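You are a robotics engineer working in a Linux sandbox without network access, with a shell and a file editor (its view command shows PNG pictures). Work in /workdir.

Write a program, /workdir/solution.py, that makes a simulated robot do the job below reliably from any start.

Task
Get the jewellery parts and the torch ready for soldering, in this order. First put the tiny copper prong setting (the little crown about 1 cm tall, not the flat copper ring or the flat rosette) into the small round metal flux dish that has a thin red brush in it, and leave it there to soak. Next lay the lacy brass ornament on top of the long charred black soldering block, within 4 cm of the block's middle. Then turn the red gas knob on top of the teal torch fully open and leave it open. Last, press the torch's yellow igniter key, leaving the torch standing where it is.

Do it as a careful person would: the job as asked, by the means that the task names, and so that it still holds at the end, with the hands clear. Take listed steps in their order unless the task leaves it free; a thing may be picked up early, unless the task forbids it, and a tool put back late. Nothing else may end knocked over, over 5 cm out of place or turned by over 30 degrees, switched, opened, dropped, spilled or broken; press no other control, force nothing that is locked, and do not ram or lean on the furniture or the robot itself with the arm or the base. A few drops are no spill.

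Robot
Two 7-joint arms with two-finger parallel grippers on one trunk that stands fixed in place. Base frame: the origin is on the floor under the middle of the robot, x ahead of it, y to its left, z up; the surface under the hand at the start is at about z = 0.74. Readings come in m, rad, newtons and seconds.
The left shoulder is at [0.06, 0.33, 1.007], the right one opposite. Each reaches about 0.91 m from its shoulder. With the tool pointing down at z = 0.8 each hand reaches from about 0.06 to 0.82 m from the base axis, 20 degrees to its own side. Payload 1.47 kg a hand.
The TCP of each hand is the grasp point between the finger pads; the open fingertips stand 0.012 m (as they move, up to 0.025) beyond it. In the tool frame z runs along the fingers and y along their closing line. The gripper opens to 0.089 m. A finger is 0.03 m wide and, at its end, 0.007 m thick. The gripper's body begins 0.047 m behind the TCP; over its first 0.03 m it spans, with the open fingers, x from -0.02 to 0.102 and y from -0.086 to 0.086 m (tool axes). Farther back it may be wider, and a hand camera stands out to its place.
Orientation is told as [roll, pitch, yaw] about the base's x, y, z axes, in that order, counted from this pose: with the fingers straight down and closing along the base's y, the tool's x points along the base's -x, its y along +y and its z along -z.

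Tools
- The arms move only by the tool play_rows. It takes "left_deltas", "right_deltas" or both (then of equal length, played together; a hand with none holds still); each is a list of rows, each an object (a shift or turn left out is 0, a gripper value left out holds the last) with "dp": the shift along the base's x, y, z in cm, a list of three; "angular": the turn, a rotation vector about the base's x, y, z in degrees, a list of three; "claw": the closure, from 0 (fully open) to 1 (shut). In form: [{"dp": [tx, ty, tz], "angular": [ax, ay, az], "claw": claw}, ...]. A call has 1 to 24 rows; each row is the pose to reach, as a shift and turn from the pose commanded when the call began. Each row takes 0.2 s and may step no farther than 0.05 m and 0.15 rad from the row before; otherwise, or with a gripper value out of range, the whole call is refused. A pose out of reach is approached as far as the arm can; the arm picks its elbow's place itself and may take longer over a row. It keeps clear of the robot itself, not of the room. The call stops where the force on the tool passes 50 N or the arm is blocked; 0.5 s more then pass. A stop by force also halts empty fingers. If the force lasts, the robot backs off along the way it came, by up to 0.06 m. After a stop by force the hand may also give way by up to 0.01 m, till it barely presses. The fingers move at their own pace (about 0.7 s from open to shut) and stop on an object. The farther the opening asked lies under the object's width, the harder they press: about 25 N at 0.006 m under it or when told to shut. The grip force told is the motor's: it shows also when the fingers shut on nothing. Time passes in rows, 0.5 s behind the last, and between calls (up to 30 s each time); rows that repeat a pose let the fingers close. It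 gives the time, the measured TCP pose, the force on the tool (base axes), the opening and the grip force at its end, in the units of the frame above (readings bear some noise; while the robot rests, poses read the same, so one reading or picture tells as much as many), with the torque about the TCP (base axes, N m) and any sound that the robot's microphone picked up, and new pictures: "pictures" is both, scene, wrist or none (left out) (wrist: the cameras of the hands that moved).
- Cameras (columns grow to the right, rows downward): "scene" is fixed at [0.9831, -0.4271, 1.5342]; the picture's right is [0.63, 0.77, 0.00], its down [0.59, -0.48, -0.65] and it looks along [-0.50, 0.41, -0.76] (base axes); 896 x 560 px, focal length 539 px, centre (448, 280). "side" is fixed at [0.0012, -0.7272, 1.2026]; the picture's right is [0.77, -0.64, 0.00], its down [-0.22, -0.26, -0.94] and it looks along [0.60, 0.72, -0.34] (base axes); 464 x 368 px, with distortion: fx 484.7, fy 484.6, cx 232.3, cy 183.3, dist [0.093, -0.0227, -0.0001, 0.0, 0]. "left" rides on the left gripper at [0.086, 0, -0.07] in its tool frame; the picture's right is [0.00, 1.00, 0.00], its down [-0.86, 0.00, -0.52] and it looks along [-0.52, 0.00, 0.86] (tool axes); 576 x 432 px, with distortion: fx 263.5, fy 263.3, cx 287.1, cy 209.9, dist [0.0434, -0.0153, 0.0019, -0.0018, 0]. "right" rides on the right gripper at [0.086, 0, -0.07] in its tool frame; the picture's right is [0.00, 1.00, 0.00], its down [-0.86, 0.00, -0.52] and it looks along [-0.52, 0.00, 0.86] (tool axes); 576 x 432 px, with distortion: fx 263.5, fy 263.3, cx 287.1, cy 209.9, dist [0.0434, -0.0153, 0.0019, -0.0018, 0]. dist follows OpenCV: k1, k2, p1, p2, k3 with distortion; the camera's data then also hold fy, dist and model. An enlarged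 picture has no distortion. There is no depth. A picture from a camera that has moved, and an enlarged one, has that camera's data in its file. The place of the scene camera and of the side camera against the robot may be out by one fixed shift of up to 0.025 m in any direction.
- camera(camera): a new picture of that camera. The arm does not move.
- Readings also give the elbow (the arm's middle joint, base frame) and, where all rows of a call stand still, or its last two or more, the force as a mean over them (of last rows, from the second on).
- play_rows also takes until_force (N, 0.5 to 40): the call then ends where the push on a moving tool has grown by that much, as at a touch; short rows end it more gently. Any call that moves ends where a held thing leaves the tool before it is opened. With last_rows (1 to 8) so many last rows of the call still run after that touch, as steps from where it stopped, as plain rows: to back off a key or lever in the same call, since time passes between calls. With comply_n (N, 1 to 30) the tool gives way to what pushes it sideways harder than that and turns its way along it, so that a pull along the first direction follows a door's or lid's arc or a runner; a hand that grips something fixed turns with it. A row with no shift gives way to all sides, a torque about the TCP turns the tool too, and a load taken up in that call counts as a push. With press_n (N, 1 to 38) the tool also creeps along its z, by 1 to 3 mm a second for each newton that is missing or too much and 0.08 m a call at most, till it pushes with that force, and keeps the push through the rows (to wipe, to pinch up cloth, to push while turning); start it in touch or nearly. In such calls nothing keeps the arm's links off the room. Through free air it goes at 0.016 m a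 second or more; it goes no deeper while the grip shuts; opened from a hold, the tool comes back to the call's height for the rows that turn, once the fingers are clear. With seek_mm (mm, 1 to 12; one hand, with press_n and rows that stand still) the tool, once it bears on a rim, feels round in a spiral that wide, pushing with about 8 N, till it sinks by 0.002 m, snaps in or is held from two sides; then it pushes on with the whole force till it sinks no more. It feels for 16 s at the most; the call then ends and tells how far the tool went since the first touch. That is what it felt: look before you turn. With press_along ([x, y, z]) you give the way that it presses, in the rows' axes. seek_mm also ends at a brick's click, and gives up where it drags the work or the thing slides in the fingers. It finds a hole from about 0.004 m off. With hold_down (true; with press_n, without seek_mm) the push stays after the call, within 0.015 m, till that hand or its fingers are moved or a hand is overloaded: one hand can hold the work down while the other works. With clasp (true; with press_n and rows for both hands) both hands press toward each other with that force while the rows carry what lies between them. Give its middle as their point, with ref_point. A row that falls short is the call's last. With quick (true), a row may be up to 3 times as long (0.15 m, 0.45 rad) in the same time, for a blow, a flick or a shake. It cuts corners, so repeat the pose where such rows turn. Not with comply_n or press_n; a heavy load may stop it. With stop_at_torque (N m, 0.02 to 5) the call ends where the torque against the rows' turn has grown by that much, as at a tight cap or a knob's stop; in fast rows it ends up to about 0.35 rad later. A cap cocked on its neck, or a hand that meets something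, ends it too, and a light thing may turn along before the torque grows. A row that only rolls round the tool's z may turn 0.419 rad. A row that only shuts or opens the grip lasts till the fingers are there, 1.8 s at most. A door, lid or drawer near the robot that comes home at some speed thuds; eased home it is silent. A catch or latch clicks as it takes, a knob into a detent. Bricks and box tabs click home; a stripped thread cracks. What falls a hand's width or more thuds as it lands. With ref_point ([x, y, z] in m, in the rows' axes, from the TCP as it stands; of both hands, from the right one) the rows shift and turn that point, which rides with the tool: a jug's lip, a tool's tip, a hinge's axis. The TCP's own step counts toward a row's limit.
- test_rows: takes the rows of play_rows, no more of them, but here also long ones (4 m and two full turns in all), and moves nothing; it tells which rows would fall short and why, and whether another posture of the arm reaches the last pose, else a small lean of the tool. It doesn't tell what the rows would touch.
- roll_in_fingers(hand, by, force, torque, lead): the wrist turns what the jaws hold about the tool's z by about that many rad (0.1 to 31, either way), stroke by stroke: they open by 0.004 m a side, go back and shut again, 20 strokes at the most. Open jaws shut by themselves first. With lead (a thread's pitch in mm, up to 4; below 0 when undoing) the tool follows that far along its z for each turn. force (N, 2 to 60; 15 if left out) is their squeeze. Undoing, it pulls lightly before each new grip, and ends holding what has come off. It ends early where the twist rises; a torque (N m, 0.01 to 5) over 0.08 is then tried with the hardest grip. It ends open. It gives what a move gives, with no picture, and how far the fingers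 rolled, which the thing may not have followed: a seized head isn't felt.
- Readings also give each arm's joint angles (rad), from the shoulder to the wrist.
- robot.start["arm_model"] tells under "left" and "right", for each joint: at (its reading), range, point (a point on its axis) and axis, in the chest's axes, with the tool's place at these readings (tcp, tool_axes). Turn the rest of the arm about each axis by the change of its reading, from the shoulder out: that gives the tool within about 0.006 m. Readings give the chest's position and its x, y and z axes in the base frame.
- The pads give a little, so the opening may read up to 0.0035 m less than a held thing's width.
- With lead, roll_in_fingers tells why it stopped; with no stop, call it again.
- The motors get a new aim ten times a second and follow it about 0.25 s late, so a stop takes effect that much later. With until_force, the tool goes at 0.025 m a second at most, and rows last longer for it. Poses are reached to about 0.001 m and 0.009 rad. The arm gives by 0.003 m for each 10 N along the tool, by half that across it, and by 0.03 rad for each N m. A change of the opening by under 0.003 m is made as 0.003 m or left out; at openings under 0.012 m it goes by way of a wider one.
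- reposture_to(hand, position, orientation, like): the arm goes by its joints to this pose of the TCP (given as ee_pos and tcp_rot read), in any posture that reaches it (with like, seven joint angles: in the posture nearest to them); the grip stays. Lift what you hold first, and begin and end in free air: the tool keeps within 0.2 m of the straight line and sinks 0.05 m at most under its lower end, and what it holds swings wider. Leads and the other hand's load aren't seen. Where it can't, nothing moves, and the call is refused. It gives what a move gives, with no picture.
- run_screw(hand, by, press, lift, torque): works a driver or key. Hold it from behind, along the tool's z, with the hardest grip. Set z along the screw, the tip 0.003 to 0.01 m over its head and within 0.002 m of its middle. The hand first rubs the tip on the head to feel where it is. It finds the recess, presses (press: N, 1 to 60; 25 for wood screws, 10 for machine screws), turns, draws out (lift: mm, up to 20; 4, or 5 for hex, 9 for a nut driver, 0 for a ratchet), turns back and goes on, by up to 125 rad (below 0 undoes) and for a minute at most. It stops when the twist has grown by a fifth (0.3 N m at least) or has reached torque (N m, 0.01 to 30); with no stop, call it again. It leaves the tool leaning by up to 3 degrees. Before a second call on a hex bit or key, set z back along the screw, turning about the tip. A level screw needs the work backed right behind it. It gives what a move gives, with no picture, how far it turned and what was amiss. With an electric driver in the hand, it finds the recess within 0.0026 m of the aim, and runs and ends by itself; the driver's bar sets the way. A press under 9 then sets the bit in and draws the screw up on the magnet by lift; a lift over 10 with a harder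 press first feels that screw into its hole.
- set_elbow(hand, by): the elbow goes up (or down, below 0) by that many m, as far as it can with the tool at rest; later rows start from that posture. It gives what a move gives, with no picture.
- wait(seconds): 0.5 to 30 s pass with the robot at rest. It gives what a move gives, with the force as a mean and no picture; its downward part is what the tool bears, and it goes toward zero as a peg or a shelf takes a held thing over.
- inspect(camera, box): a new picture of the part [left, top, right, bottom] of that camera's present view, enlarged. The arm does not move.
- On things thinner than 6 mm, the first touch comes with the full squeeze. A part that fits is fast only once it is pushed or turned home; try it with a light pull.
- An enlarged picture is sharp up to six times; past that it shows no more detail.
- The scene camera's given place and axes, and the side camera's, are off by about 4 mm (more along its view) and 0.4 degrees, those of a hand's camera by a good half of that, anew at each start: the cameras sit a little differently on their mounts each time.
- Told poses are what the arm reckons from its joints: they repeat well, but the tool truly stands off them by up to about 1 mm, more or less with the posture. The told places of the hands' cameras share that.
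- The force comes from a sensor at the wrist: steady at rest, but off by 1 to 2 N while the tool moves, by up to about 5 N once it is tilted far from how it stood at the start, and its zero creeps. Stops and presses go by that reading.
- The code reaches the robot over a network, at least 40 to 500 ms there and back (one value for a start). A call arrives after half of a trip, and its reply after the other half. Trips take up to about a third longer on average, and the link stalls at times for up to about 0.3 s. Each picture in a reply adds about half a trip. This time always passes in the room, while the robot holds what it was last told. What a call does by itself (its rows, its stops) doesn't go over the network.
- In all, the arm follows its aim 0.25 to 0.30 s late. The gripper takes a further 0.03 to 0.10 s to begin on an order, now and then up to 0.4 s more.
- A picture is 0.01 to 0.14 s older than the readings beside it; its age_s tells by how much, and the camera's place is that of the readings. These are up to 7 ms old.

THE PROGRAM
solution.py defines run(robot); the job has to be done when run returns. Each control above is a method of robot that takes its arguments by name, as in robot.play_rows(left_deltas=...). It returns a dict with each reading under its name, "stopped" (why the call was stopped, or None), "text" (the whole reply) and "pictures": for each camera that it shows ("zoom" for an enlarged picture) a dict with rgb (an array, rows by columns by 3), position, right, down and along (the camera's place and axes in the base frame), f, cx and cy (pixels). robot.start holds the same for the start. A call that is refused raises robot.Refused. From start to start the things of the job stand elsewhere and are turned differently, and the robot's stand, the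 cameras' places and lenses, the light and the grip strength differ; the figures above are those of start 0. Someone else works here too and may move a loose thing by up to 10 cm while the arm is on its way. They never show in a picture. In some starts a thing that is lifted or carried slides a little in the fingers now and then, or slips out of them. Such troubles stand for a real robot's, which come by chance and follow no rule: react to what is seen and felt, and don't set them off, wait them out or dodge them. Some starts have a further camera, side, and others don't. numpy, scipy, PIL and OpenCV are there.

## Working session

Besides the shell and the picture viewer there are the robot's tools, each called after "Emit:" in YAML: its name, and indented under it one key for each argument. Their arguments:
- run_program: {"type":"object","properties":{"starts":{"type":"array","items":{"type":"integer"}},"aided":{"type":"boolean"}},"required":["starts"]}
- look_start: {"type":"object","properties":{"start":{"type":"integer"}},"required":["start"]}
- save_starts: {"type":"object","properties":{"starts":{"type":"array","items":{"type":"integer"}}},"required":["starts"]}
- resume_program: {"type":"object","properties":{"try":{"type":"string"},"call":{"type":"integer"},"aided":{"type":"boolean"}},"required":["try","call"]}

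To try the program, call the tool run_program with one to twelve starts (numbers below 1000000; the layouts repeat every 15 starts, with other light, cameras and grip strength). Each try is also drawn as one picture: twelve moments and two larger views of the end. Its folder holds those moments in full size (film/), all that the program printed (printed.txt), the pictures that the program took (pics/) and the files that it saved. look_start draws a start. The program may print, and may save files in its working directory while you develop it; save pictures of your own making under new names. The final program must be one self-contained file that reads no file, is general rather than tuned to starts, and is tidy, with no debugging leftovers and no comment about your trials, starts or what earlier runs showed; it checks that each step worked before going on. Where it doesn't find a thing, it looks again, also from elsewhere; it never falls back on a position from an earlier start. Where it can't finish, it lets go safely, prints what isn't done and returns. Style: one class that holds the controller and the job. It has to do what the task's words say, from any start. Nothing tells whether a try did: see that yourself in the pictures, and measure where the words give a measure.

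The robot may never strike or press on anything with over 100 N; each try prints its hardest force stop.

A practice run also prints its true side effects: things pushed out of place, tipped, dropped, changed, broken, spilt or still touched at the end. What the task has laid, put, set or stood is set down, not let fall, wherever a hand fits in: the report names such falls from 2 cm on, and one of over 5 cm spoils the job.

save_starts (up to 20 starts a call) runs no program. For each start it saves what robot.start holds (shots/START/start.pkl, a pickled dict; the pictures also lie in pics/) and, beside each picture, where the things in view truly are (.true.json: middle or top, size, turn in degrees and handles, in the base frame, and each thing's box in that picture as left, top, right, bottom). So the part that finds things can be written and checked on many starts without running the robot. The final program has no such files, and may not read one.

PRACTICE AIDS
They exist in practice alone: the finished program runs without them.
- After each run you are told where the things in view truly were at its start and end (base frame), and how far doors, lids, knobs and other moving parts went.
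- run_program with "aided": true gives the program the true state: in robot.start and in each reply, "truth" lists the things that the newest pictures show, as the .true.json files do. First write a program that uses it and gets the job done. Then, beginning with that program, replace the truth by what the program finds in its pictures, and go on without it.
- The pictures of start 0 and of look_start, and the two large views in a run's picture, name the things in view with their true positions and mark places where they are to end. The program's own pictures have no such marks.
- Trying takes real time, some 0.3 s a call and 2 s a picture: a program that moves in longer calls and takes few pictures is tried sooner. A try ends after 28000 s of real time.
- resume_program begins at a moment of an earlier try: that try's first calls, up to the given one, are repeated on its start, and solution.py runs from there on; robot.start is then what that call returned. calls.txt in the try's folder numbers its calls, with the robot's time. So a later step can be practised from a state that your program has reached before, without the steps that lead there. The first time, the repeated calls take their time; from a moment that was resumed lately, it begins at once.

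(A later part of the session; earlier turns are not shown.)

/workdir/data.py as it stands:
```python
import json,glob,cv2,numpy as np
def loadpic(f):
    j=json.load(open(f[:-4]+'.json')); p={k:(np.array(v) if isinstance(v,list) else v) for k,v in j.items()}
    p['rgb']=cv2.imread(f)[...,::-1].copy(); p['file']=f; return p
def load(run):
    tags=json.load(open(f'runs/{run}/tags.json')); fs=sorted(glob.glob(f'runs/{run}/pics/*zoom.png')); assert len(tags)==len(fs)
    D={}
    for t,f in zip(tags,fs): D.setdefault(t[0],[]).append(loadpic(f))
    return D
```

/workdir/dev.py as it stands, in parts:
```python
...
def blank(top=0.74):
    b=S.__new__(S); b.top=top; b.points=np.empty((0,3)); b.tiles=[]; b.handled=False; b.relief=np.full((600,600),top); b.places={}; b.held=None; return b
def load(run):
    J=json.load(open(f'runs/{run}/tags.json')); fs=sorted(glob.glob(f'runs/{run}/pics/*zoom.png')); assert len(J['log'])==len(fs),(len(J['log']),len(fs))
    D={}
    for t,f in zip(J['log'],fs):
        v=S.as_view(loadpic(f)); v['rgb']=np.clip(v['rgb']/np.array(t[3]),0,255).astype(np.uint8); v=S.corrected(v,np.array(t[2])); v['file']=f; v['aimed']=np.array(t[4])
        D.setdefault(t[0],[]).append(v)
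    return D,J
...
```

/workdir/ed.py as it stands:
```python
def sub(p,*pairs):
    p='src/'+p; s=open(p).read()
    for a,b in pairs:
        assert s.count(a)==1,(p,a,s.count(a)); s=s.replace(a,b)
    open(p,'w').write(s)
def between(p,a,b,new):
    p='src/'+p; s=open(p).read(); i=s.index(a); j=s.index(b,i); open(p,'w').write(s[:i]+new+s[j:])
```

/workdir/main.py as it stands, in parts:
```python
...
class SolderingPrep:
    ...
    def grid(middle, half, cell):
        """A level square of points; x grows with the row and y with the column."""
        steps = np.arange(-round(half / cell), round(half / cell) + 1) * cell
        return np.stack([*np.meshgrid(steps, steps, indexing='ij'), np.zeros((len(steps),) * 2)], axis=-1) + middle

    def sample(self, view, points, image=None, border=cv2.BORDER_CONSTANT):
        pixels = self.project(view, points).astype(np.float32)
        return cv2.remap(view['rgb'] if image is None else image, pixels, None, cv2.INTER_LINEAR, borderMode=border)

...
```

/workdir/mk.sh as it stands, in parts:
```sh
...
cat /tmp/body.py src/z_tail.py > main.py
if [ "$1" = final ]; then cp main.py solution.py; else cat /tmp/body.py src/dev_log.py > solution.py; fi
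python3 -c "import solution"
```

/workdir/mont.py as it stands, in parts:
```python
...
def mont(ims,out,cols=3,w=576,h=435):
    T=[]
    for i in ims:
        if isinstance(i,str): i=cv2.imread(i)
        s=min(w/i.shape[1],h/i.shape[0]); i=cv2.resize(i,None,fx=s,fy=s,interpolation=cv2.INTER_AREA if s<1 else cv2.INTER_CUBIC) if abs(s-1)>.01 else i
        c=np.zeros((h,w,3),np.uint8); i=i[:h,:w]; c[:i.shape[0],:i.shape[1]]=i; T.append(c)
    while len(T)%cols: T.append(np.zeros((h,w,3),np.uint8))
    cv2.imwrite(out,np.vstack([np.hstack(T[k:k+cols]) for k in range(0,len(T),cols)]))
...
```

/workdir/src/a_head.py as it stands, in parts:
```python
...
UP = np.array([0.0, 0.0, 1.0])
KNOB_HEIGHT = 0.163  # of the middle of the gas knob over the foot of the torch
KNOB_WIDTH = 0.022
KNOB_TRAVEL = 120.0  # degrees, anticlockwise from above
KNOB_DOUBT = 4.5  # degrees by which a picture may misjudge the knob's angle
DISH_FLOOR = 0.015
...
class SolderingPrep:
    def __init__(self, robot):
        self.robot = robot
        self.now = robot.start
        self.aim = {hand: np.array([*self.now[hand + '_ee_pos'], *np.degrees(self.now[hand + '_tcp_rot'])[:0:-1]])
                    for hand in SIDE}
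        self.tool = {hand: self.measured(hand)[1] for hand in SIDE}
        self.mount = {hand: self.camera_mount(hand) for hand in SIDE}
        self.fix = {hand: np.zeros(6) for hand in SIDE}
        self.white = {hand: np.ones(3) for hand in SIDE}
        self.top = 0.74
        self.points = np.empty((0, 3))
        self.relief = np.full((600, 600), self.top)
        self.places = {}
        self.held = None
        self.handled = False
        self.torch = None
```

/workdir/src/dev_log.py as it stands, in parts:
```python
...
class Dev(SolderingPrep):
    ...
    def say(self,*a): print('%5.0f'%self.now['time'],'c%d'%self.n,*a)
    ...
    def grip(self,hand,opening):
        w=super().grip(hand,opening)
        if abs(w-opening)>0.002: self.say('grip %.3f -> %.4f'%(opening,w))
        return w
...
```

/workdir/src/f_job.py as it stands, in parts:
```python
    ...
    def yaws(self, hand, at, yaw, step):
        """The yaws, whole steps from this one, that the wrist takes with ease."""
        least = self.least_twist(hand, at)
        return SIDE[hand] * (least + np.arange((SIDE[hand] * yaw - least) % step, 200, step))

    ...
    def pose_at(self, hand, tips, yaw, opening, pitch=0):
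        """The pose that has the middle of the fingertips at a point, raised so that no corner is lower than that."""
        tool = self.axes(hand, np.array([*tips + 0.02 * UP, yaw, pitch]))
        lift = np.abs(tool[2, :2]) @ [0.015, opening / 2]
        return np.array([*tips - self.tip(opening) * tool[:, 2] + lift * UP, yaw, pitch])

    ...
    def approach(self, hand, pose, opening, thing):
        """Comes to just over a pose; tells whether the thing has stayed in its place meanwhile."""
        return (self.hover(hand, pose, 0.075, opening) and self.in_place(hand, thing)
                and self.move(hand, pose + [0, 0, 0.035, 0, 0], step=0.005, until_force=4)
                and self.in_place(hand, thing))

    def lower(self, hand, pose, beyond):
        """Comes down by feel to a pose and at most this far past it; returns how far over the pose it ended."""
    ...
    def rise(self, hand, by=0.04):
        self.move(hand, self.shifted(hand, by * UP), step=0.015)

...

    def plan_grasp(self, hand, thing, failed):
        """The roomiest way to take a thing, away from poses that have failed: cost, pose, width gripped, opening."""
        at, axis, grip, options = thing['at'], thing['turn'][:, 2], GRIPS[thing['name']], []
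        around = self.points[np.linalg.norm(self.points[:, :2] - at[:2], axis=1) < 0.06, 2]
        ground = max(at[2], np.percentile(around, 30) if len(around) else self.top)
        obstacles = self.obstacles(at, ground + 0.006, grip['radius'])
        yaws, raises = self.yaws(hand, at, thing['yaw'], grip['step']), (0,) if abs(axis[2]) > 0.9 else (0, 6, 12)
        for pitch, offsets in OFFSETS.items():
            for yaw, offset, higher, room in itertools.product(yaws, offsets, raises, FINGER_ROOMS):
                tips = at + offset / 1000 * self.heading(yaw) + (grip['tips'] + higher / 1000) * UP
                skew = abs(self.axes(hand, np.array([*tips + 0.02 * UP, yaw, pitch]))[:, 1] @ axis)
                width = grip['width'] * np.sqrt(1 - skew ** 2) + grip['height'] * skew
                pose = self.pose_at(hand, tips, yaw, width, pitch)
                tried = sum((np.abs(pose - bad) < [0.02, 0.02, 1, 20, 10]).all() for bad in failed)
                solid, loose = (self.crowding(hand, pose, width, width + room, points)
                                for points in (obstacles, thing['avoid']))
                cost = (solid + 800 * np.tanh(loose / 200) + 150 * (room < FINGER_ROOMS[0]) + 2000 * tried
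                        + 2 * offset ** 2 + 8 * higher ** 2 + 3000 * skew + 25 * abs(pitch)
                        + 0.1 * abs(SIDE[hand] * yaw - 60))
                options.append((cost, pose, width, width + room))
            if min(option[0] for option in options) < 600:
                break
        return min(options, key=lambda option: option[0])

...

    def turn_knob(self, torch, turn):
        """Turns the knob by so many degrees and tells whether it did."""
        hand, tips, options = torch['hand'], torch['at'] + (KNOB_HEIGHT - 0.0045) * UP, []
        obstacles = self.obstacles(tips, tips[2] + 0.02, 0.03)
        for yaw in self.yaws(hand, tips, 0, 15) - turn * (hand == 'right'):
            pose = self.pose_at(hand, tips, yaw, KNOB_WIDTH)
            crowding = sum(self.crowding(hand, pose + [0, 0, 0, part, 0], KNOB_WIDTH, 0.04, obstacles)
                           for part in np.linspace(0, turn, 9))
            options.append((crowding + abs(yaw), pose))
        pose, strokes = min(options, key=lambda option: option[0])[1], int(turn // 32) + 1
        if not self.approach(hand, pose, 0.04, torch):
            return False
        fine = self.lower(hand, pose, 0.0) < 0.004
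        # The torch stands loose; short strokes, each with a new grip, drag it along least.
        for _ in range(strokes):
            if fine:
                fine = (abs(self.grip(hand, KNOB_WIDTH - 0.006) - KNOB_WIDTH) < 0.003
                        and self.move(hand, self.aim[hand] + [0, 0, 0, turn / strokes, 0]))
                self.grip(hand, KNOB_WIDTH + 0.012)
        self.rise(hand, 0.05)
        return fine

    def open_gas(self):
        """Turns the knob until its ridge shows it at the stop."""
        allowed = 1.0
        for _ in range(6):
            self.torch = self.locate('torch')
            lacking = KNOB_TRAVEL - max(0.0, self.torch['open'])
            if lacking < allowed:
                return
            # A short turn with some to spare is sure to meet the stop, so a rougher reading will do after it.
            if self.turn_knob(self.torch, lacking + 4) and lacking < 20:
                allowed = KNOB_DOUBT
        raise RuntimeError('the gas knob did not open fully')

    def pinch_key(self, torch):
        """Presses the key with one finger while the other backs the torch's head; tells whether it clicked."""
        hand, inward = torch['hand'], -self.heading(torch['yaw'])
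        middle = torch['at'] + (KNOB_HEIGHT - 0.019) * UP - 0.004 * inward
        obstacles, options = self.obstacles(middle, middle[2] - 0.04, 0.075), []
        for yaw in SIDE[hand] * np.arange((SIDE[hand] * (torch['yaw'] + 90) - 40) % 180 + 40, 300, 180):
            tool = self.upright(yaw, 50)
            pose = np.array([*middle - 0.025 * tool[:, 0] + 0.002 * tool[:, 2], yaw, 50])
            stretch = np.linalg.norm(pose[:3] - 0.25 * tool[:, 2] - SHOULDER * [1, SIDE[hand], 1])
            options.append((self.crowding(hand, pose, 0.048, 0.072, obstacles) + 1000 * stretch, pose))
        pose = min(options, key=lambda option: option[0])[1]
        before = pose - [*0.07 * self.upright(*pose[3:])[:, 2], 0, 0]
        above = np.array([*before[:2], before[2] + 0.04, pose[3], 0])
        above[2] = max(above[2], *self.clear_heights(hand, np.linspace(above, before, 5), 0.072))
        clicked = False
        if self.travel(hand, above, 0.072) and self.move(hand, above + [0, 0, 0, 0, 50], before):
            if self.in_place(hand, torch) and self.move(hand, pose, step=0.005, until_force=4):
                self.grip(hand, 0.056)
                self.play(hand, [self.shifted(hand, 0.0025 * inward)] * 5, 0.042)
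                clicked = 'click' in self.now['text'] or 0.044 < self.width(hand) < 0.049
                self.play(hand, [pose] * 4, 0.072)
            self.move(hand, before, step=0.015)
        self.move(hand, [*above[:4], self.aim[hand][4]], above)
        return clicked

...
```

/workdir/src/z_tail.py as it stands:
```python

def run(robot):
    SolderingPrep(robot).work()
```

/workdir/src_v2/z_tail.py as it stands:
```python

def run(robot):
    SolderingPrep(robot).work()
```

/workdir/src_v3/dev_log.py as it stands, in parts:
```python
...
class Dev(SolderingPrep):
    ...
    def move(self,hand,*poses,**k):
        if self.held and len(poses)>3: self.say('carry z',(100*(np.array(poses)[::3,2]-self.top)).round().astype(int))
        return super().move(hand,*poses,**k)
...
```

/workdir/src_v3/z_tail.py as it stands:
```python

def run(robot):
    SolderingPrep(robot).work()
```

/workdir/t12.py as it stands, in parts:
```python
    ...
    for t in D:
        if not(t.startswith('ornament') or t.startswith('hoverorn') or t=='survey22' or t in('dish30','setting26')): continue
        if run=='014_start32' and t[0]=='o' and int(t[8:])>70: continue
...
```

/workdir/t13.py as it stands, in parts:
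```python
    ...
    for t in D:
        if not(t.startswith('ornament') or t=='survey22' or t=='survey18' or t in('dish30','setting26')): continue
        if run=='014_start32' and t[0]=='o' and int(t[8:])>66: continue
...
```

```bash
cd /workdir; cat > /tmp/e.py <<'EOF'
from ed import *
between('f_job.py','    def turn_knob(self, torch, turn):','    def open_gas(','''    def straddle_knob(self, torch, turn):
        """Brings the open fingers down beside the knob, with room for this turn; tells whether they got there."""
        hand, top, options = torch['hand'], torch['at'] + (KNOB_HEIGHT + 0.003) * UP, []
        obstacles = self.obstacles(top, top[2] + 0.012, 0.03)
        for yaw in self.yaws(hand, top, 0, 15) - turn * (hand == 'right'):
            pose = self.pose_at(hand, top, yaw, 0.0)
            crowding = sum(self.crowding(hand, pose + [0, 0, -0.01, part, 0], KNOB_WIDTH, KNOB_OPENING, obstacles)
                           for part in np.linspace(0, turn, 9))
            options.append((crowding + abs(yaw), pose))
        pose = min(options, key=lambda option: option[0])[1]
        if not self.approach(hand, pose, KNOB_OPENING, torch):
            return False
        # The pictures don't tell the knob's height well enough, so the shut fingertips feel for its top.
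        self.grip(hand, 0.0)
        over = self.lower(hand, pose, 0.012)
        if not self.now['stopped'] or over > 0.012:
            return False
        self.knob_top = top[2] + over
        self.rise(hand, 0.004)
        self.grip(hand, KNOB_OPENING)
        pose = self.pose_at(hand, top + (over - 0.0095) * UP, pose[3], KNOB_WIDTH)
        return self.lower(hand, pose, 0.0) < 0.003

    def turn_knob(self, torch, turn):
        """Turns the knob by so many degrees and tells whether it did."""
        hand, strokes, fine = torch['hand'], int(turn // 32) + 1, self.straddle_knob(torch, turn)
        # The torch stands loose; short strokes, each with a new grip, drag it along least.
        for _ in range(strokes):
            if fine:
                fine = (abs(self.grip(hand, KNOB_WIDTH - 0.006) - KNOB_WIDTH) < 0.003
                        and self.move(hand, self.aim[hand] + [0, 0, 0, turn / strokes, 0]))
                self.grip(hand, KNOB_OPENING)
        self.rise(hand, 0.05)
        return fine

''')
sub('f_job.py',("allowed = 1.0","allowed = 0.5"),("lacking + 4)","lacking + 6)"),
("        middle = torch['at'] + (KNOB_HEIGHT - 0.019) * UP - 0.004 * inward\n",
"        top = self.knob_top or torch['at'][2] + KNOB_HEIGHT + 0.003\n        middle = np.array([*torch['at'][:2], top - 0.022]) - 0.004 * inward\n"),
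("+ 2 * offset ** 2 +","+ offset ** 2 + offset ** 4 / 70 +"))
sub('a_head.py',("KNOB_WIDTH = 0.022\n","KNOB_WIDTH = 0.022\nKNOB_OPENING = 0.034\n"),("        self.torch = None\n","        self.torch = None\n        self.knob_top = None\n"))
sub('dev_log.py',("        if abs(w-opening)>0.002: self.say","        if abs(w-opening)>0.002 and not (opening==KNOB_WIDTH-0.006 and abs(w-.0216)<.001): self.say"),
("    def plan_grasp(","    def straddle_knob(self,*a):\n        ok=super().straddle_knob(*a); self.say('knob top %.4f'%(self.knob_top or 0),ok); return ok\n    def plan_grasp("))
EOF
python3 /tmp/e.py; ./mk.sh
```

```text
(no output)
```

Emit:
run_program:
  starts: [51,53,54,55,56]

```text
start 51: the program ran to its end; ended at 353 s after 252 calls; force stops 0; side effects: none; picture: runs/021_start51/film.png
truly, at the start (base frame, m): copper prong setting middle [0.455, -0.002, 0.744], turned -34.0 degrees; flux dish middle [0.34, 0.064, 0.755], turned -90.0 degrees; brass filigree ornament middle [0.703, -0.26, 0.749], turned -98.0 degrees; charred soldering block middle [0.436, 0.218, 0.761], turned -90.0 degrees; torch gas knob middle [0.57, 0.04, 0.901], turned to 0.0 degrees (shut 0.0, open 120.0); torch igniter key middle [0.543, 0.04, 0.871], slid to -0.0 (shut 0.0, open 0.005); sooted clay tile middle [0.389, 0.224, 0.744], turned -90.0 degrees; broken black tile middle [0.487, 0.248, 0.744], turned -90.0 degrees; flux brush middle [0.337, 0.086, 0.768], turned -91.0 degrees; round wooden block middle [0.403, 0.025, 0.781], turned -90.0 degrees; chain nose pliers middle [0.362, -0.116, 0.745], turned -90.0 degrees; chain nose pliers handle middle [0.334, -0.117, 0.745], turned to 0.0 degrees (shut 0.0, open 35.0); bent copper strip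 middle [0.396, -0.149, 0.74], turned -90.0 degrees; steel binding wire middle [0.391, -0.06, 0.74], turned -90.0 degrees; butane torch middle [0.585, 0.04, 0.818], turned -90.0 degrees; copper halo ring middle [0.335, -0.028, 0.741], turned -90.0 degrees
truly, at the end (base frame, m): copper prong setting middle [0.33, 0.054, 0.759], turned -120.0 degrees; flux dish middle [0.334, 0.062, 0.755], turned -90.0 degrees; brass filigree ornament middle [0.44, 0.216, 0.782], turned -79.0 degrees; charred soldering block middle [0.436, 0.218, 0.761], turned -90.0 degrees; torch gas knob middle [0.573, 0.043, 0.901], turned to 118.9 degrees (shut 0.0, open 120.0); torch igniter key middle [0.546, 0.039, 0.871], slid to -0.0 (shut 0.0, open 0.005); phone middle [0.433, -0.481, 0.794], turned -132.0 degrees; small plastic disc middle [0.36, -0.409, 0.742], turned -90.0 degrees; phone stand middle [0.41, -0.458, 0.77], turned -132.0 degrees; brass shanked ball burr middle [0.379, -0.337, 0.742], turned -90.0 degrees; rusty chasing punch middle [0.394, -0.292, 0.746], turned -90.0 degrees; balled tissue middle [0.479, -0.4, 0.749]; fine copper wire middle [0.399, -0.292, 0.74], turned -90.0 degrees; red wire coil middle [0.46, -0.341, 0.759], turned -90.0 degrees; fine copper wire middle [0.401, -0.289, 0.74], turned -90.0 degrees; brass sheet middle [0.448, -0.344, 0.74], turned -90.0 degrees
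truly, parts that move: torch gas knob turns from 0 (shut) to 120 (open) degrees: 0 at the start, 0 to 118.9 on the way, 118.9 at the end; torch igniter key slides from 0 (shut) to 5 (open) mm: -0 at the start, -0 to 5 on the way, -0 at the end; chain nose pliers handle turns from 0 (shut) to 35 (open) degrees: 0 at the start, 0 to 0 on the way, 0 at the end; soldering tweezers leaf turns from 0 (shut) to 2 (open) degrees: -0 at the start, -0 to -0 on the way, -0 at the end; blue lined tool drawer slides from 0 (shut) to 330 (open) mm: 0 at the start, 0 to 0 on the way, 0 at the end
  107 c68 L setting r 0.71 [ 0.4534 -0.0017  0.7422] 56
  114 c76 L dish r 0.98 [0.338  0.0645 0.7402] 0
  114 c76 plan r 228 [-34.   0.] w0.011+11
  121 c80 NOT THERE setting hoversetting35
  128 c89 L setting r 0.70 [ 0.4536 -0.002   0.7402] 56
  135 c97 L dish r 0.99 [0.338  0.0645 0.7402] 0
  135 c97 plan r 573 [-34.  20.] w0.011+11
  148 c103 lower [  0.456  -0.003   0.771 -34.     20.   ] over -0.0026 touch F 0.7
  150 c105 grip 0.003 -> 0.0112
  161 c110 lower [   0.329    0.053    0.786 -120.      20.   ] over 0.0000 touch F -0.1
  178 c123 L setting l 0.81 [0.3291 0.054  0.7582] 60
  184 c131 L dish l 0.99 [0.334  0.0615 0.7422] 0
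  198 c141 L ornament r 0.95 [ 0.7025 -0.252   0.7402] -101
  213 c151 L block l 0.76 [0.4376 0.2183 0.7775] -80
  213 c151 plan r 759 [-56. -15.] w0.049+11
  228 c159 lower [  0.703  -0.252   0.776 -56.056 -15.   ] over -0.0001  F -0.4
  230 c160 grip 0.003 -> 0.0492
  244 c165 lower [  0.437   0.224   0.813 -37.5   -15.   ] over -0.0040 touch F 0.0
  262 c178 L ornament l 0.99 [0.4376 0.2232 0.7762] -82
  270 c186 L block l 0.75 [0.4378 0.2197 0.7789] -80
  275 c194 L torch l 0.89 [0.5685 0.039  0.7462] 179 open=1
  286 c201 lower [0.568 0.039 0.937 0.    0.   ] over -0.0029 touch F 0.3
  290 c204 lower [0.568 0.039 0.925 0.    0.   ] over -0.0002  F -0.2
  290 c204 knob top 0.9093 True
  318 c225 L torch l 0.97 [0.567  0.041  0.7462] -175 open=120
  332 c231 ['heard: click'] w 0.0477
  345 c242 L torch l 0.89 [0.572  0.042  0.7442] -174 open=120

start 53: the program ran to its end; ended at 462 s after 254 calls; force stops 0; side effects: none; picture: runs/021_start53/film.png
truly, at the start (base frame, m): copper prong setting middle [0.571, -0.035, 0.744], turned -85.0 degrees; flux dish middle [0.389, 0.064, 0.755], turned -90.0 degrees; brass filigree ornament middle [0.753, -0.26, 0.749], turned -98.0 degrees; charred soldering block middle [0.486, 0.218, 0.761], turned -90.0 degrees; torch gas knob middle [0.62, 0.04, 0.901], turned to 0.0 degrees (shut 0.0, open 120.0); torch igniter key middle [0.593, 0.04, 0.871], slid to -0.0 (shut 0.0, open 0.005); flux brush middle [0.387, 0.086, 0.768], turned -91.0 degrees; chain nose pliers handle middle [0.384, -0.117, 0.745], turned to 0.0 degrees (shut 0.0, open 35.0); chain nose pliers middle [0.412, -0.116, 0.745], turned -90.0 degrees; bent copper strip middle [0.447, -0.149, 0.74], turned -90.0 degrees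; fine copper wire middle [0.442, -0.233, 0.74], turned -90.0 degrees; bright copper wire middle [0.462, -0.214, 0.742], turned -90.0 degrees; brass square middle [0.466, -0.194, 0.74], turned -90.0 degrees; thick copper wire middle [0.472, -0.219, 0.741], turned -90.0 degrees; sooted clay tile middle [0.439, 0.224, 0.744], turned -90.0 degrees; clay crucible middle [0.505, -0.232, 0.754], turned -98.0 degrees
truly, at the end (base frame, m): copper prong setting middle [0.379, 0.054, 0.759], turned 150.0 degrees; flux dish middle [0.387, 0.064, 0.755], turned -91.0 degrees; brass filigree ornament middle [0.491, 0.221, 0.782], turned -79.0 degrees; charred soldering block middle [0.486, 0.218, 0.761], turned -90.0 degrees; torch gas knob middle [0.623, 0.045, 0.901], turned to 120.0 degrees (shut 0.0, open 120.0); torch igniter key middle [0.597, 0.038, 0.871], slid to -0.0 (shut 0.0, open 0.005); phone middle [0.483, -0.481, 0.794], turned -132.0 degrees; small plastic disc middle [0.41, -0.409, 0.742], turned -90.0 degrees; phone stand middle [0.46, -0.458, 0.77], turned -132.0 degrees; brass shanked ball burr middle [0.429, -0.337, 0.742], turned -90.0 degrees; rusty chasing punch middle [0.444, -0.292, 0.746], turned -90.0 degrees
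truly, parts that move: torch gas knob turns from 0 (shut) to 120 (open) degrees: 0 at the start, 0 to 120 on the way, 120 at the end; torch igniter key slides from 0 (shut) to 5 (open) mm: -0 at the start, -0 to 5 on the way, -0 at the end; chain nose pliers handle turns from 0 (shut) to 35 (open) degrees: 0 at the start, 0 to 0 on the way, 0 at the end; soldering tweezers leaf turns from 0 (shut) to 2 (open) degrees: -0 at the start, -0 to -0 on the way, -0 at the end; blue lined tool drawer slides from 0 (shut) to 330 (open) mm: 0 at the start, 0 to 0 on the way, 0 at the end
  133 c68 L setting r 0.79 [ 0.5705 -0.0355  0.7412] 4
  144 c76 L dish r 0.99 [0.389  0.064  0.7392] 0
  144 c76 plan r 186 [4. 0.] w0.011+11
  160 c82 lower [ 0.562 -0.036  0.769  4.     0.   ] over -0.0035 touch F 0.8
  163 c84 grip 0.003 -> 0.0112
  177 c90 lower [   0.384    0.063    0.783 -120.       0.   ] over 0.0034 touch F 1.0
  200 c103 L setting l 0.79 [0.3794 0.0551 0.7532] 60
  209 c111 L dish l 0.98 [0.3875 0.0645 0.7372] 0
  229 c121 L ornament r 0.95 [ 0.7545 -0.2525  0.7372] -102
  250 c131 L block l 0.79 [0.4897 0.2198 0.7724] 99
  250 c131 plan r 445 [-139.    0.] w0.049+11
  271 c139 lower [   0.761   -0.247    0.77  -139.321    0.   ] over 0.0000  F 0.2
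  272 c140 grip 0.003 -> 0.0493
  288 c145 lower [   0.493    0.233    0.805 -120.       0.   ] over 0.0002 touch F 0.5
  312 c158 L ornament l 0.99 [0.4901 0.2292 0.7692] -82
  322 c166 L block l 0.82 [0.4894 0.2187 0.7735] 99
  331 c174 L torch l 0.86 [0.6195 0.0405 0.7412] 179 open=1
  346 c181 lower [0.619 0.041 0.932 0.    0.   ] over 0.0013 touch F 0.5
  351 c184 lower [0.619 0.041 0.924 0.    0.   ] over -0.0003  F -0.1
  351 c184 knob top 0.9085 True
  386 c205 L torch l 0.95 [0.6175 0.044  0.7412] -170 open=115
  399 c212 lower [0.617 0.044 0.932 0.    0.   ] over 0.0016 touch F 0.3
  404 c215 lower [0.617 0.044 0.924 0.    0.   ] over 0.0000  F -0.3
  404 c215 knob top 0.9088 True
  418 c227 L torch l 0.93 [0.619  0.0455 0.7392] -165 open=120
  435 c233 ['heard: click'] w 0.0479
  453 c244 L torch l 0.85 [0.622  0.0455 0.7412] -165 open=120

start 54: the program ran to its end; ended at 381 s after 253 calls; force stops 0; side effects: none; picture: runs/021_start54/film.png
truly, at the start (base frame, m): copper prong setting middle [0.362, -0.204, 0.744], turned -74.0 degrees; flux dish middle [0.39, 0.064, 0.755], turned -90.0 degrees; brass filigree ornament middle [0.753, -0.26, 0.749], turned -98.0 degrees; charred soldering block middle [0.486, 0.218, 0.761], turned -90.0 degrees; torch gas knob middle [0.62, 0.04, 0.901], turned to 0.0 degrees (shut 0.0, open 120.0); torch igniter key middle [0.593, 0.04, 0.871], slid to -0.0 (shut 0.0, open 0.005); flux brush middle [0.387, 0.086, 0.768], turned -91.0 degrees; sooted clay tile middle [0.439, 0.224, 0.744], turned -90.0 degrees; round wooden block middle [0.453, 0.025, 0.781], turned -90.0 degrees; broken black tile middle [0.537, 0.248, 0.744], turned -90.0 degrees; butane torch middle [0.635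, 0.04, 0.818], turned -90.0 degrees; copper halo ring middle [0.385, -0.028, 0.741], turned -90.0 degrees; chain nose pliers handle middle [0.384, -0.117, 0.745], turned to 0.0 degrees (shut 0.0, open 35.0); chain nose pliers middle [0.412, -0.116, 0.745], turned -90.0 degrees; steel binding wire middle [0.441, -0.06, 0.74], turned -90.0 degrees; fine copper wire middle [0.442, -0.233, 0.74], turned -90.0 degrees
truly, at the end (base frame, m): copper prong setting middle [0.384, 0.062, 0.759], turned -120.0 degrees; flux dish middle [0.388, 0.064, 0.755], turned -90.0 degrees; brass filigree ornament middle [0.491, 0.218, 0.782], turned -71.0 degrees; charred soldering block middle [0.486, 0.218, 0.761], turned -90.0 degrees; torch gas knob middle [0.617, 0.041, 0.901], turned to 120.0 degrees (shut 0.0, open 120.0); torch igniter key middle [0.591, 0.034, 0.871], slid to -0.0 (shut 0.0, open 0.005); phone middle [0.483, -0.481, 0.794], turned -132.0 degrees; small plastic disc middle [0.41, -0.409, 0.742], turned -90.0 degrees; phone stand middle [0.46, -0.458, 0.77], turned -132.0 degrees; brass shanked ball burr middle [0.429, -0.337, 0.742], turned -90.0 degrees; rusty chasing punch middle [0.444, -0.292, 0.746], turned -90.0 degrees; red wire coil middle [0.51, -0.341, 0.759], turned -90.0 degrees; brass sheet middle [0.498, -0.344, 0.74], turned -90.0 degrees; balled tissue middle [0.529, -0.4, 0.749]
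truly, parts that move: torch gas knob turns from 0 (shut) to 120 (open) degrees: 0 at the start, 0 to 120 on the way, 120 at the end; torch igniter key slides from 0 (shut) to 5 (open) mm: -0 at the start, -0 to 5 on the way, -0 at the end; chain nose pliers handle turns from 0 (shut) to 35 (open) degrees: 0 at the start, 0 to 0 on the way, 0 at the end; soldering tweezers leaf turns from 0 (shut) to 2 (open) degrees: -0 at the start, -0 to -0 on the way, -0 at the end; blue lined tool drawer slides from 0 (shut) to 330 (open) mm: 0 at the start, 0 to 0 on the way, 0 at the end
  112 c68 L setting r 0.79 [ 0.362  -0.2025  0.7397] 16
  121 c76 L dish r 0.98 [0.3895 0.066  0.7357] 0
  121 c76 plan r 1 [-74.   0.] w0.011+11
  133 c82 lower [  0.362  -0.202   0.767 -74.      0.   ] over -0.0020 touch F 0.6
  135 c84 grip 0.003 -> 0.0112
  145 c89 lower [   0.385    0.063    0.783 -120.       0.   ] over 0.0025 touch F 0.0
  163 c102 L setting l 0.69 [0.3841 0.0606 0.7537] 60
  170 c110 L dish l 0.98 [0.3885 0.0625 0.7357] 0
  186 c120 L ornament r 0.94 [ 0.7555 -0.2505  0.7357] -102
  202 c130 L block l 0.80 [0.4887 0.2197 0.7706] -81
  202 c130 plan r 678 [-57. -15.] w0.049+11
  219 c138 lower [  0.756  -0.251   0.772 -57.309 -15.   ] over -0.0003  F 0.2
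  220 c139 grip 0.003 -> 0.0493
  234 c144 lower [  0.487   0.225   0.806 -30.    -15.   ] over -0.0013 touch F 0.4
  256 c157 L ornament l 0.97 [0.4887 0.224  0.7697] -74
  264 c165 L block l 0.79 [0.4888 0.2187 0.7692] -81
  270 c173 L torch l 0.84 [0.6185 0.039  0.7417] 179 open=1
  281 c180 lower [0.619 0.039 0.932 0.    0.   ] over 0.0010 touch F 0.6
  286 c183 lower [0.619 0.039 0.924 0.    0.   ] over -0.0000  F 0.4
  286 c183 knob top 0.9087 True
  317 c204 L torch l 0.96 [0.6155 0.041  0.7397] -169 open=114
  328 c211 lower [0.616 0.041 0.93  0.    0.   ] over 0.0030 touch F 0.6
  332 c214 lower [0.616 0.041 0.924 0.    0.   ] over -0.0003  F -0.2
  332 c214 knob top 0.9087 True
  344 c226 L torch l 0.93 [0.615  0.0405 0.7397] -164 open=120
  359 c232 ['heard: click'] w 0.048
  373 c243 L torch l 0.85 [0.6165 0.0395 0.7397] -165 open=120

start 55: the program ran to its end; ended at 417 s after 233 calls; force stops 0; side effects: none; picture: runs/021_start55/film.png
truly, at the start (base frame, m): copper prong setting middle [0.316, 0.045, 0.744], turned 152.0 degrees; flux dish middle [0.34, 0.114, 0.755], turned -90.0 degrees; brass filigree ornament middle [0.703, -0.21, 0.749], turned -98.0 degrees; charred soldering block middle [0.436, 0.268, 0.761], turned -90.0 degrees; torch gas knob middle [0.57, 0.09, 0.901], turned to 0.0 degrees (shut 0.0, open 120.0); torch igniter key middle [0.543, 0.09, 0.871], slid to -0.0 (shut 0.0, open 0.005); sooted clay tile middle [0.389, 0.274, 0.744], turned -90.0 degrees; flux brush middle [0.337, 0.136, 0.768], turned -91.0 degrees; broken black tile middle [0.487, 0.298, 0.744], turned -90.0 degrees; round wooden block middle [0.403, 0.075, 0.781], turned -90.0 degrees; butane torch middle [0.585, 0.09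, 0.818], turned -90.0 degrees; chain nose pliers middle [0.362, -0.066, 0.745], turned -90.0 degrees; chain nose pliers handle middle [0.334, -0.067, 0.745], turned to 0.0 degrees (shut 0.0, open 35.0); bent copper strip middle [0.397, -0.099, 0.74], turned -90.0 degrees; lid middle [0.762, -0.007, 1.053], turned -90.0 degrees; steel binding wire middle [0.391, -0.01, 0.74], turned -90.0 degrees
truly, at the end (base frame, m): copper prong setting middle [0.333, 0.108, 0.759], turned -30.0 degrees; flux dish middle [0.338, 0.112, 0.755], turned -90.0 degrees; brass filigree ornament middle [0.44, 0.268, 0.782], turned -78.0 degrees; charred soldering block middle [0.436, 0.268, 0.761], turned -90.0 degrees; torch gas knob middle [0.583, 0.105, 0.901], turned to 119.0 degrees (shut 0.0, open 120.0); torch igniter key middle [0.559, 0.094, 0.871], slid to -0.0 (shut 0.0, open 0.005); phone middle [0.433, -0.431, 0.794], turned -132.0 degrees; phone stand middle [0.41, -0.408, 0.77], turned -132.0 degrees; small plastic disc middle [0.36, -0.359, 0.742], turned -90.0 degrees; brass shanked ball burr middle [0.379, -0.287, 0.742], turned -90.0 degrees; sooted clay tile middle [0.389, 0.274, 0.744], turned -90.0 degrees; balled tissue middle [0.479, -0.35, 0.749]; brass sheet middle [0.448, -0.294, 0.74], turned -90.0 degrees; red wire coil middle [0.46, -0.291, 0.759], turned -90.0 degrees; rusty chasing punch middle [0.394, -0.242, 0.746], turned -90.0 degrees
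truly, parts that move: torch gas knob turns from 0 (shut) to 120 (open) degrees: 0 at the start, 0 to 119 on the way, 119 at the end; torch igniter key slides from 0 (shut) to 5 (open) mm: -0 at the start, -0 to 5 on the way, -0 at the end; chain nose pliers handle turns from 0 (shut) to 35 (open) degrees: 0 at the start, 0 to 0 on the way, 0 at the end; soldering tweezers leaf turns from 0 (shut) to 2 (open) degrees: -0 at the start, -0 to -0 on the way, -0 at the end; blue lined tool drawer slides from 0 (shut) to 330 (open) mm: 0 at the start, 0 to 0 on the way, 0 at the end
  135 c70 L setting l 0.82 [0.3153 0.044  0.7422] 62
  145 c78 L dish l 0.99 [0.339  0.1135 0.7402] 0
  145 c78 plan l 89 [-28.   0.] w0.011+11
  158 c84 lower [  0.313   0.045   0.77  -28.      0.   ] over -0.0044 touch F 0.6
  160 c86 grip 0.003 -> 0.0112
  176 c92 lower [  0.335   0.108   0.783 150.      0.   ] over 0.0046 touch F 0.3
  193 c104 L setting l 0.82 [0.3324 0.1068 0.7562] 60
  202 c112 L dish l 0.99 [0.338  0.1115 0.7402] 0
  221 c122 L ornament r 0.94 [ 0.7055 -0.202   0.7382] -102
  238 c132 L block l 0.82 [0.4384 0.2688 0.7757] -81
  238 c132 plan r 555 [-57. -15.] w0.049+11
  258 c140 lower [  0.706  -0.202   0.774 -57.488 -15.   ] over -0.0001  F -0.2
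  260 c141 grip 0.003 -> 0.0493
  275 c146 lower [  0.438   0.274   0.812 -37.5   -15.   ] over -0.0036 touch F -0.1
  299 c160 L ornament l 0.99 [0.4379 0.2747 0.7742] -82
  310 c168 L block l 0.81 [0.4389 0.2682 0.7746] -81
  318 c176 L torch l 0.89 [0.569  0.0885 0.7442] 178 open=2
  331 c183 lower [0.569 0.089 0.935 0.    0.   ] over -0.0016 touch F 0.3
  336 c186 lower [0.569 0.089 0.924 0.    0.   ] over -0.0004  F -0.1
  336 c186 knob top 0.9086 True
  374 c207 L torch l 0.97 [0.5675 0.089  0.7442] -176 open=120
  390 c213 ['heard: click'] w 0.0479
  408 c224 L torch l 0.89 [0.581  0.103  0.7462] -156 open=119

start 56: the program ran to its end; ended at 477 s after 314 calls; force stops 0; side effects: wire was pushed out of place; picture: runs/021_start56/film.png
truly, at the start (base frame, m): copper prong setting middle [0.53, -0.061, 0.744], turned 137.0 degrees; flux dish middle [0.389, 0.064, 0.755], turned -90.0 degrees; brass filigree ornament middle [0.753, -0.26, 0.749], turned -98.0 degrees; charred soldering block middle [0.486, 0.218, 0.761], turned -90.0 degrees; torch gas knob middle [0.62, 0.04, 0.901], turned to 0.0 degrees (shut 0.0, open 120.0); torch igniter key middle [0.593, 0.04, 0.871], slid to -0.0 (shut 0.0, open 0.005); flux brush middle [0.387, 0.086, 0.768], turned -91.0 degrees; round wooden block middle [0.453, 0.025, 0.781], turned -90.0 degrees; sooted clay tile middle [0.439, 0.224, 0.744], turned -90.0 degrees; butane torch middle [0.635, 0.04, 0.818], turned -90.0 degrees; broken black tile middle [0.537, 0.248, 0.744], turned -90.0 degrees; chain nose pliers handle middle [0.384, -0.117, 0.745], turned to 0.0 degrees (shut 0.0, open 35.0); chain nose pliers middle [0.412, -0.116, 0.745], turned -90.0 degrees; bent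 copper strip middle [0.447, -0.149, 0.74], turned -90.0 degrees; copper halo ring middle [0.385, -0.028, 0.741], turned -90.0 degrees; fine copper wire middle [0.442, -0.233, 0.74], turned -90.0 degrees
truly, at the end (base frame, m): copper prong setting middle [0.396, 0.054, 0.759], turned 65.0 degrees; flux dish middle [0.389, 0.062, 0.755], turned -90.0 degrees; brass filigree ornament middle [0.488, 0.224, 0.782], turned -73.0 degrees; charred soldering block middle [0.486, 0.218, 0.761], turned -90.0 degrees; torch gas knob middle [0.621, 0.04, 0.901], turned to 120.0 degrees (shut 0.0, open 120.0); torch igniter key middle [0.594, 0.038, 0.871], slid to -0.0 (shut 0.0, open 0.005); phone middle [0.483, -0.481, 0.794], turned -132.0 degrees; small plastic disc middle [0.41, -0.409, 0.742], turned -90.0 degrees; phone stand middle [0.46, -0.458, 0.77], turned -132.0 degrees; brass shanked ball burr middle [0.429, -0.337, 0.742], turned -90.0 degrees; rusty chasing punch middle [0.444, -0.292, 0.746], turned -90.0 degrees; fine copper wire middle [0.449, -0.292, 0.74], turned -90.0 degrees; fine copper wire middle [0.451, -0.289, 0.74], turned -90.0 degrees; red wire coil middle [0.51, -0.341, 0.759], turned -90.0 degrees; brass sheet middle [0.498, -0.344, 0.74], turned -90.0 degrees; balled tissue middle [0.529, -0.4, 0.749]
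truly, parts that move: torch gas knob turns from 0 (shut) to 120 (open) degrees: 0 at the start, 0 to 120 on the way, 120 at the end; torch igniter key slides from 0 (shut) to 5 (open) mm: -0 at the start, -0 to 5 on the way, -0 at the end; chain nose pliers handle turns from 0 (shut) to 35 (open) degrees: 0 at the start, 0 to 0 on the way, 0 at the end; soldering tweezers leaf turns from 0 (shut) to 2 (open) degrees: -0 at the start, -0 to -0 on the way, -0 at the end; blue lined tool drawer slides from 0 (shut) to 330 (open) mm: 0 at the start, 0 to 0 on the way, 0 at the end
  117 c68 L setting r 0.75 [ 0.5298 -0.0607  0.7357] 48
  125 c76 L dish r 0.98 [0.389  0.065  0.7337] 0
  125 c76 plan r 2 [-42.   0.] w0.011+11
  134 c80 NOT THERE setting hoversetting35
  163 c105 L setting r 0.76 [ 0.5595 -0.0062  0.7357] 50 pics 36-48
  172 c113 L dish r 0.99 [0.389  0.065  0.7337] 0
  172 c113 plan r 1134 [-130.   35.] w0.011+11
  189 c123 L setting l 0.72 [ 0.5601 -0.0067  0.7417] 48
  197 c131 L dish l 0.98 [0.39   0.0645 0.7397] 0
  197 c131 plan l 430 [48.  0.] w0.011+11
  210 c137 lower [ 0.554 -0.013  0.769 48.     0.   ] over -0.0041 touch F 0.4
  212 c139 grip 0.003 -> 0.0112
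  223 c144 lower [  0.388   0.059   0.782 -20.      0.   ] over 0.0035 touch F 0.3
  233 c155 L setting l 0.67 [0.3961 0.0537 0.7577] 64
  240 c163 L dish l 0.98 [0.3895 0.062  0.7397] 0
  255 c173 L ornament r 0.96 [ 0.755  -0.252   0.7337] -102
  272 c183 L block l 0.78 [0.4863 0.2244 0.7739] 100
  272 c183 plan r 676 [-57. -15.] w0.049+11
  289 c191 lower [  0.755  -0.252   0.77  -56.991 -15.   ] over -0.0001  F 0.2
  291 c192 grip 0.003 -> 0.0484
  294 c194 SHORT right [  0.515   0.06    0.871 -42.66  -15.   ] [  0.65   -0.173   0.816 -52.119 -15.   ] stopped in row 8 (right hand): the held thing left the tool; the commanded pose is now the measured one [ 0.64  0.62 -0.36  1.72 -0.06  0.75 -1.84]
  302 c202 L ornament r 0.87 [ 0.6704 -0.1524  0.7357] -82
  318 c212 L block l 0.77 [0.4865 0.2236 0.7737] 100
  318 c212 plan r 599 [-82.   0.] w0.049+11
  336 c220 lower [  0.669  -0.143   0.769 -81.653   0.   ] over -0.0002  F 0.0
  338 c221 grip 0.003 -> 0.0488
  352 c226 lower [  0.484   0.238   0.807 -82.5     0.   ] over -0.0031 touch F -0.5
  372 c239 L ornament l 0.98 [0.4865 0.2311 0.7717] -75
  380 c247 L block l 0.59 [0.487  0.2245 0.7743] 100
  387 c255 L torch l 0.91 [0.6195 0.04   0.7437] 179 open=2
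  398 c262 lower [0.62  0.04  0.934 0.    0.   ] over -0.0013 touch F 0.2
  403 c265 lower [0.62  0.04  0.924 0.    0.   ] over -0.0001  F -0.3
  403 c265 knob top 0.9084 True
  434 c286 L torch l 0.93 [0.618  0.0395 0.7437] -176 open=121
  450 c292 ['heard: click'] w 0.048
  466 c303 L torch l 0.88 [0.6205 0.04   0.7437] -177 open=121
```

```bash
cd /workdir; sed -n '208,216p' runs/021_start55/calls.txt | cut -c1-200; ls runs/021_start55/film runs/021_start56/film | tr '\n' ' '; python3 - <<'EOF'
from dev import *
np.set_printoptions(suppress=True)
D,J=load('021_start55'); print(list(D)[-6:])
for r in J['jl']:
    if 206<r[0]<217: print(r[:4])
ims=[D[t][0]['rgb'][...,::-1] for t in list(D)[-3:]]
D,J=load('021_start56'); b=blank(); T=list(D); print(T)
plane=b.grid([.62,-.11,.741],.15,.0007)
for t in T:
    if t.startswith(('survey18','survey22','setting','ornament','hoverorn','torch')):
        im=b.sample(D[t][0],plane)[...,::-1].copy()
        if (im.sum(axis=2)>0).mean()>.3: cv2.putText(im,t,(5,20),0,.7,(0,255,255),2); ims.append(im)
mont(ims[:15],'v/a.png',5,380,340)
EOF
```

```text
208 369.9 s inspect
209 372.1 s play_rows
210 372.4 s inspect
211 373.9 s play_rows
212 374.2 s inspect
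213 379.6 s play_rows
214 382.8 s play_rows
215 383.1 s inspect
216 387.0 s play_rows
runs/021_start55/film: 00_0s.png 01_17s.png 02_46s.png 03_63s.png 04_83s.png 05_139s.png 06_168s.png 07_210s.png 08_250s.png 09_297s.png 10_370s.png 11_417s.png  runs/021_start56/film: 00_0s.png 01_17s.png 02_44s.png 03_64s.png 04_112s.png 05_145s.png 06_180s.png 07_230s.png 08_275s.png 09_324s.png 10_403s.png 11_477s.png ['torch63', 'hovertorch67', 'hovertorch68', 'torch69', 'hovertorch73', 'torch74']
[208, 'left', [0.558, 0.157, 0.951, 94.304, 0.0], [0.923, 0.25, -0.651, 1.834, 0.175, 1.112, -1.29]]
[209, 'left', [0.558, 0.157, 0.911, 94.304, 50.0], [0.588, 0.291, -0.606, 2.072, 1.203, 1.178, -2.206]]
[211, 'left', [0.562, 0.103, 0.866, 94.304, 50.0], [0.623, 0.401, -0.515, 2.053, 1.34, 1.084, -2.251]]
[212, 'left', [0.562, 0.103, 0.866, 94.304, 50.0], [0.623, 0.401, -0.515, 2.053, 1.34, 1.084, -2.251]]
[213, 'left', [0.565, 0.104, 0.866, 94.304, 50.0], [0.616, 0.41, -0.515, 2.04, 1.339, 1.093, -2.248]]
[214, 'left', [0.563, 0.103, 0.866, 94.304, 50.0], [0.621, 0.4, -0.513, 2.054, 1.344, 1.08, -2.26]]
[215, 'left', [0.558, 0.157, 0.911, 94.304, 50.0], [0.564, 0.283, -0.576, 2.079, 1.199, 1.164, -2.211]]
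[216, 'left', [0.558, 0.157, 0.951, 94.304, 0.0], [0.941, 0.253, -0.668, 1.834, 0.175, 1.112, -1.283]]
['survey0', 'calleft', 'survey7', 'survey11', 'calright', 'survey18', 'survey22', 'setting26', 'dish30', 'hoversetting34', 'hoversetting35', 'setting36', 'setting40', 'setting44', 'dish48', 'setting52', 'dish56', 'hoversetting60', 'hoversetting61', 'hoverdish62', 'setting63', 'dish67', 'ornament71', 'block75', 'hoverornament79', 'hoverornament80', 'ornament81', 'block85', 'hoverornament89', 'hoverornament90', 'ornament91', 'block95', 'torch99', 'hovertorch103', 'hovertorch104', 'torch105', 'hovertorch109', 'torch110']
```

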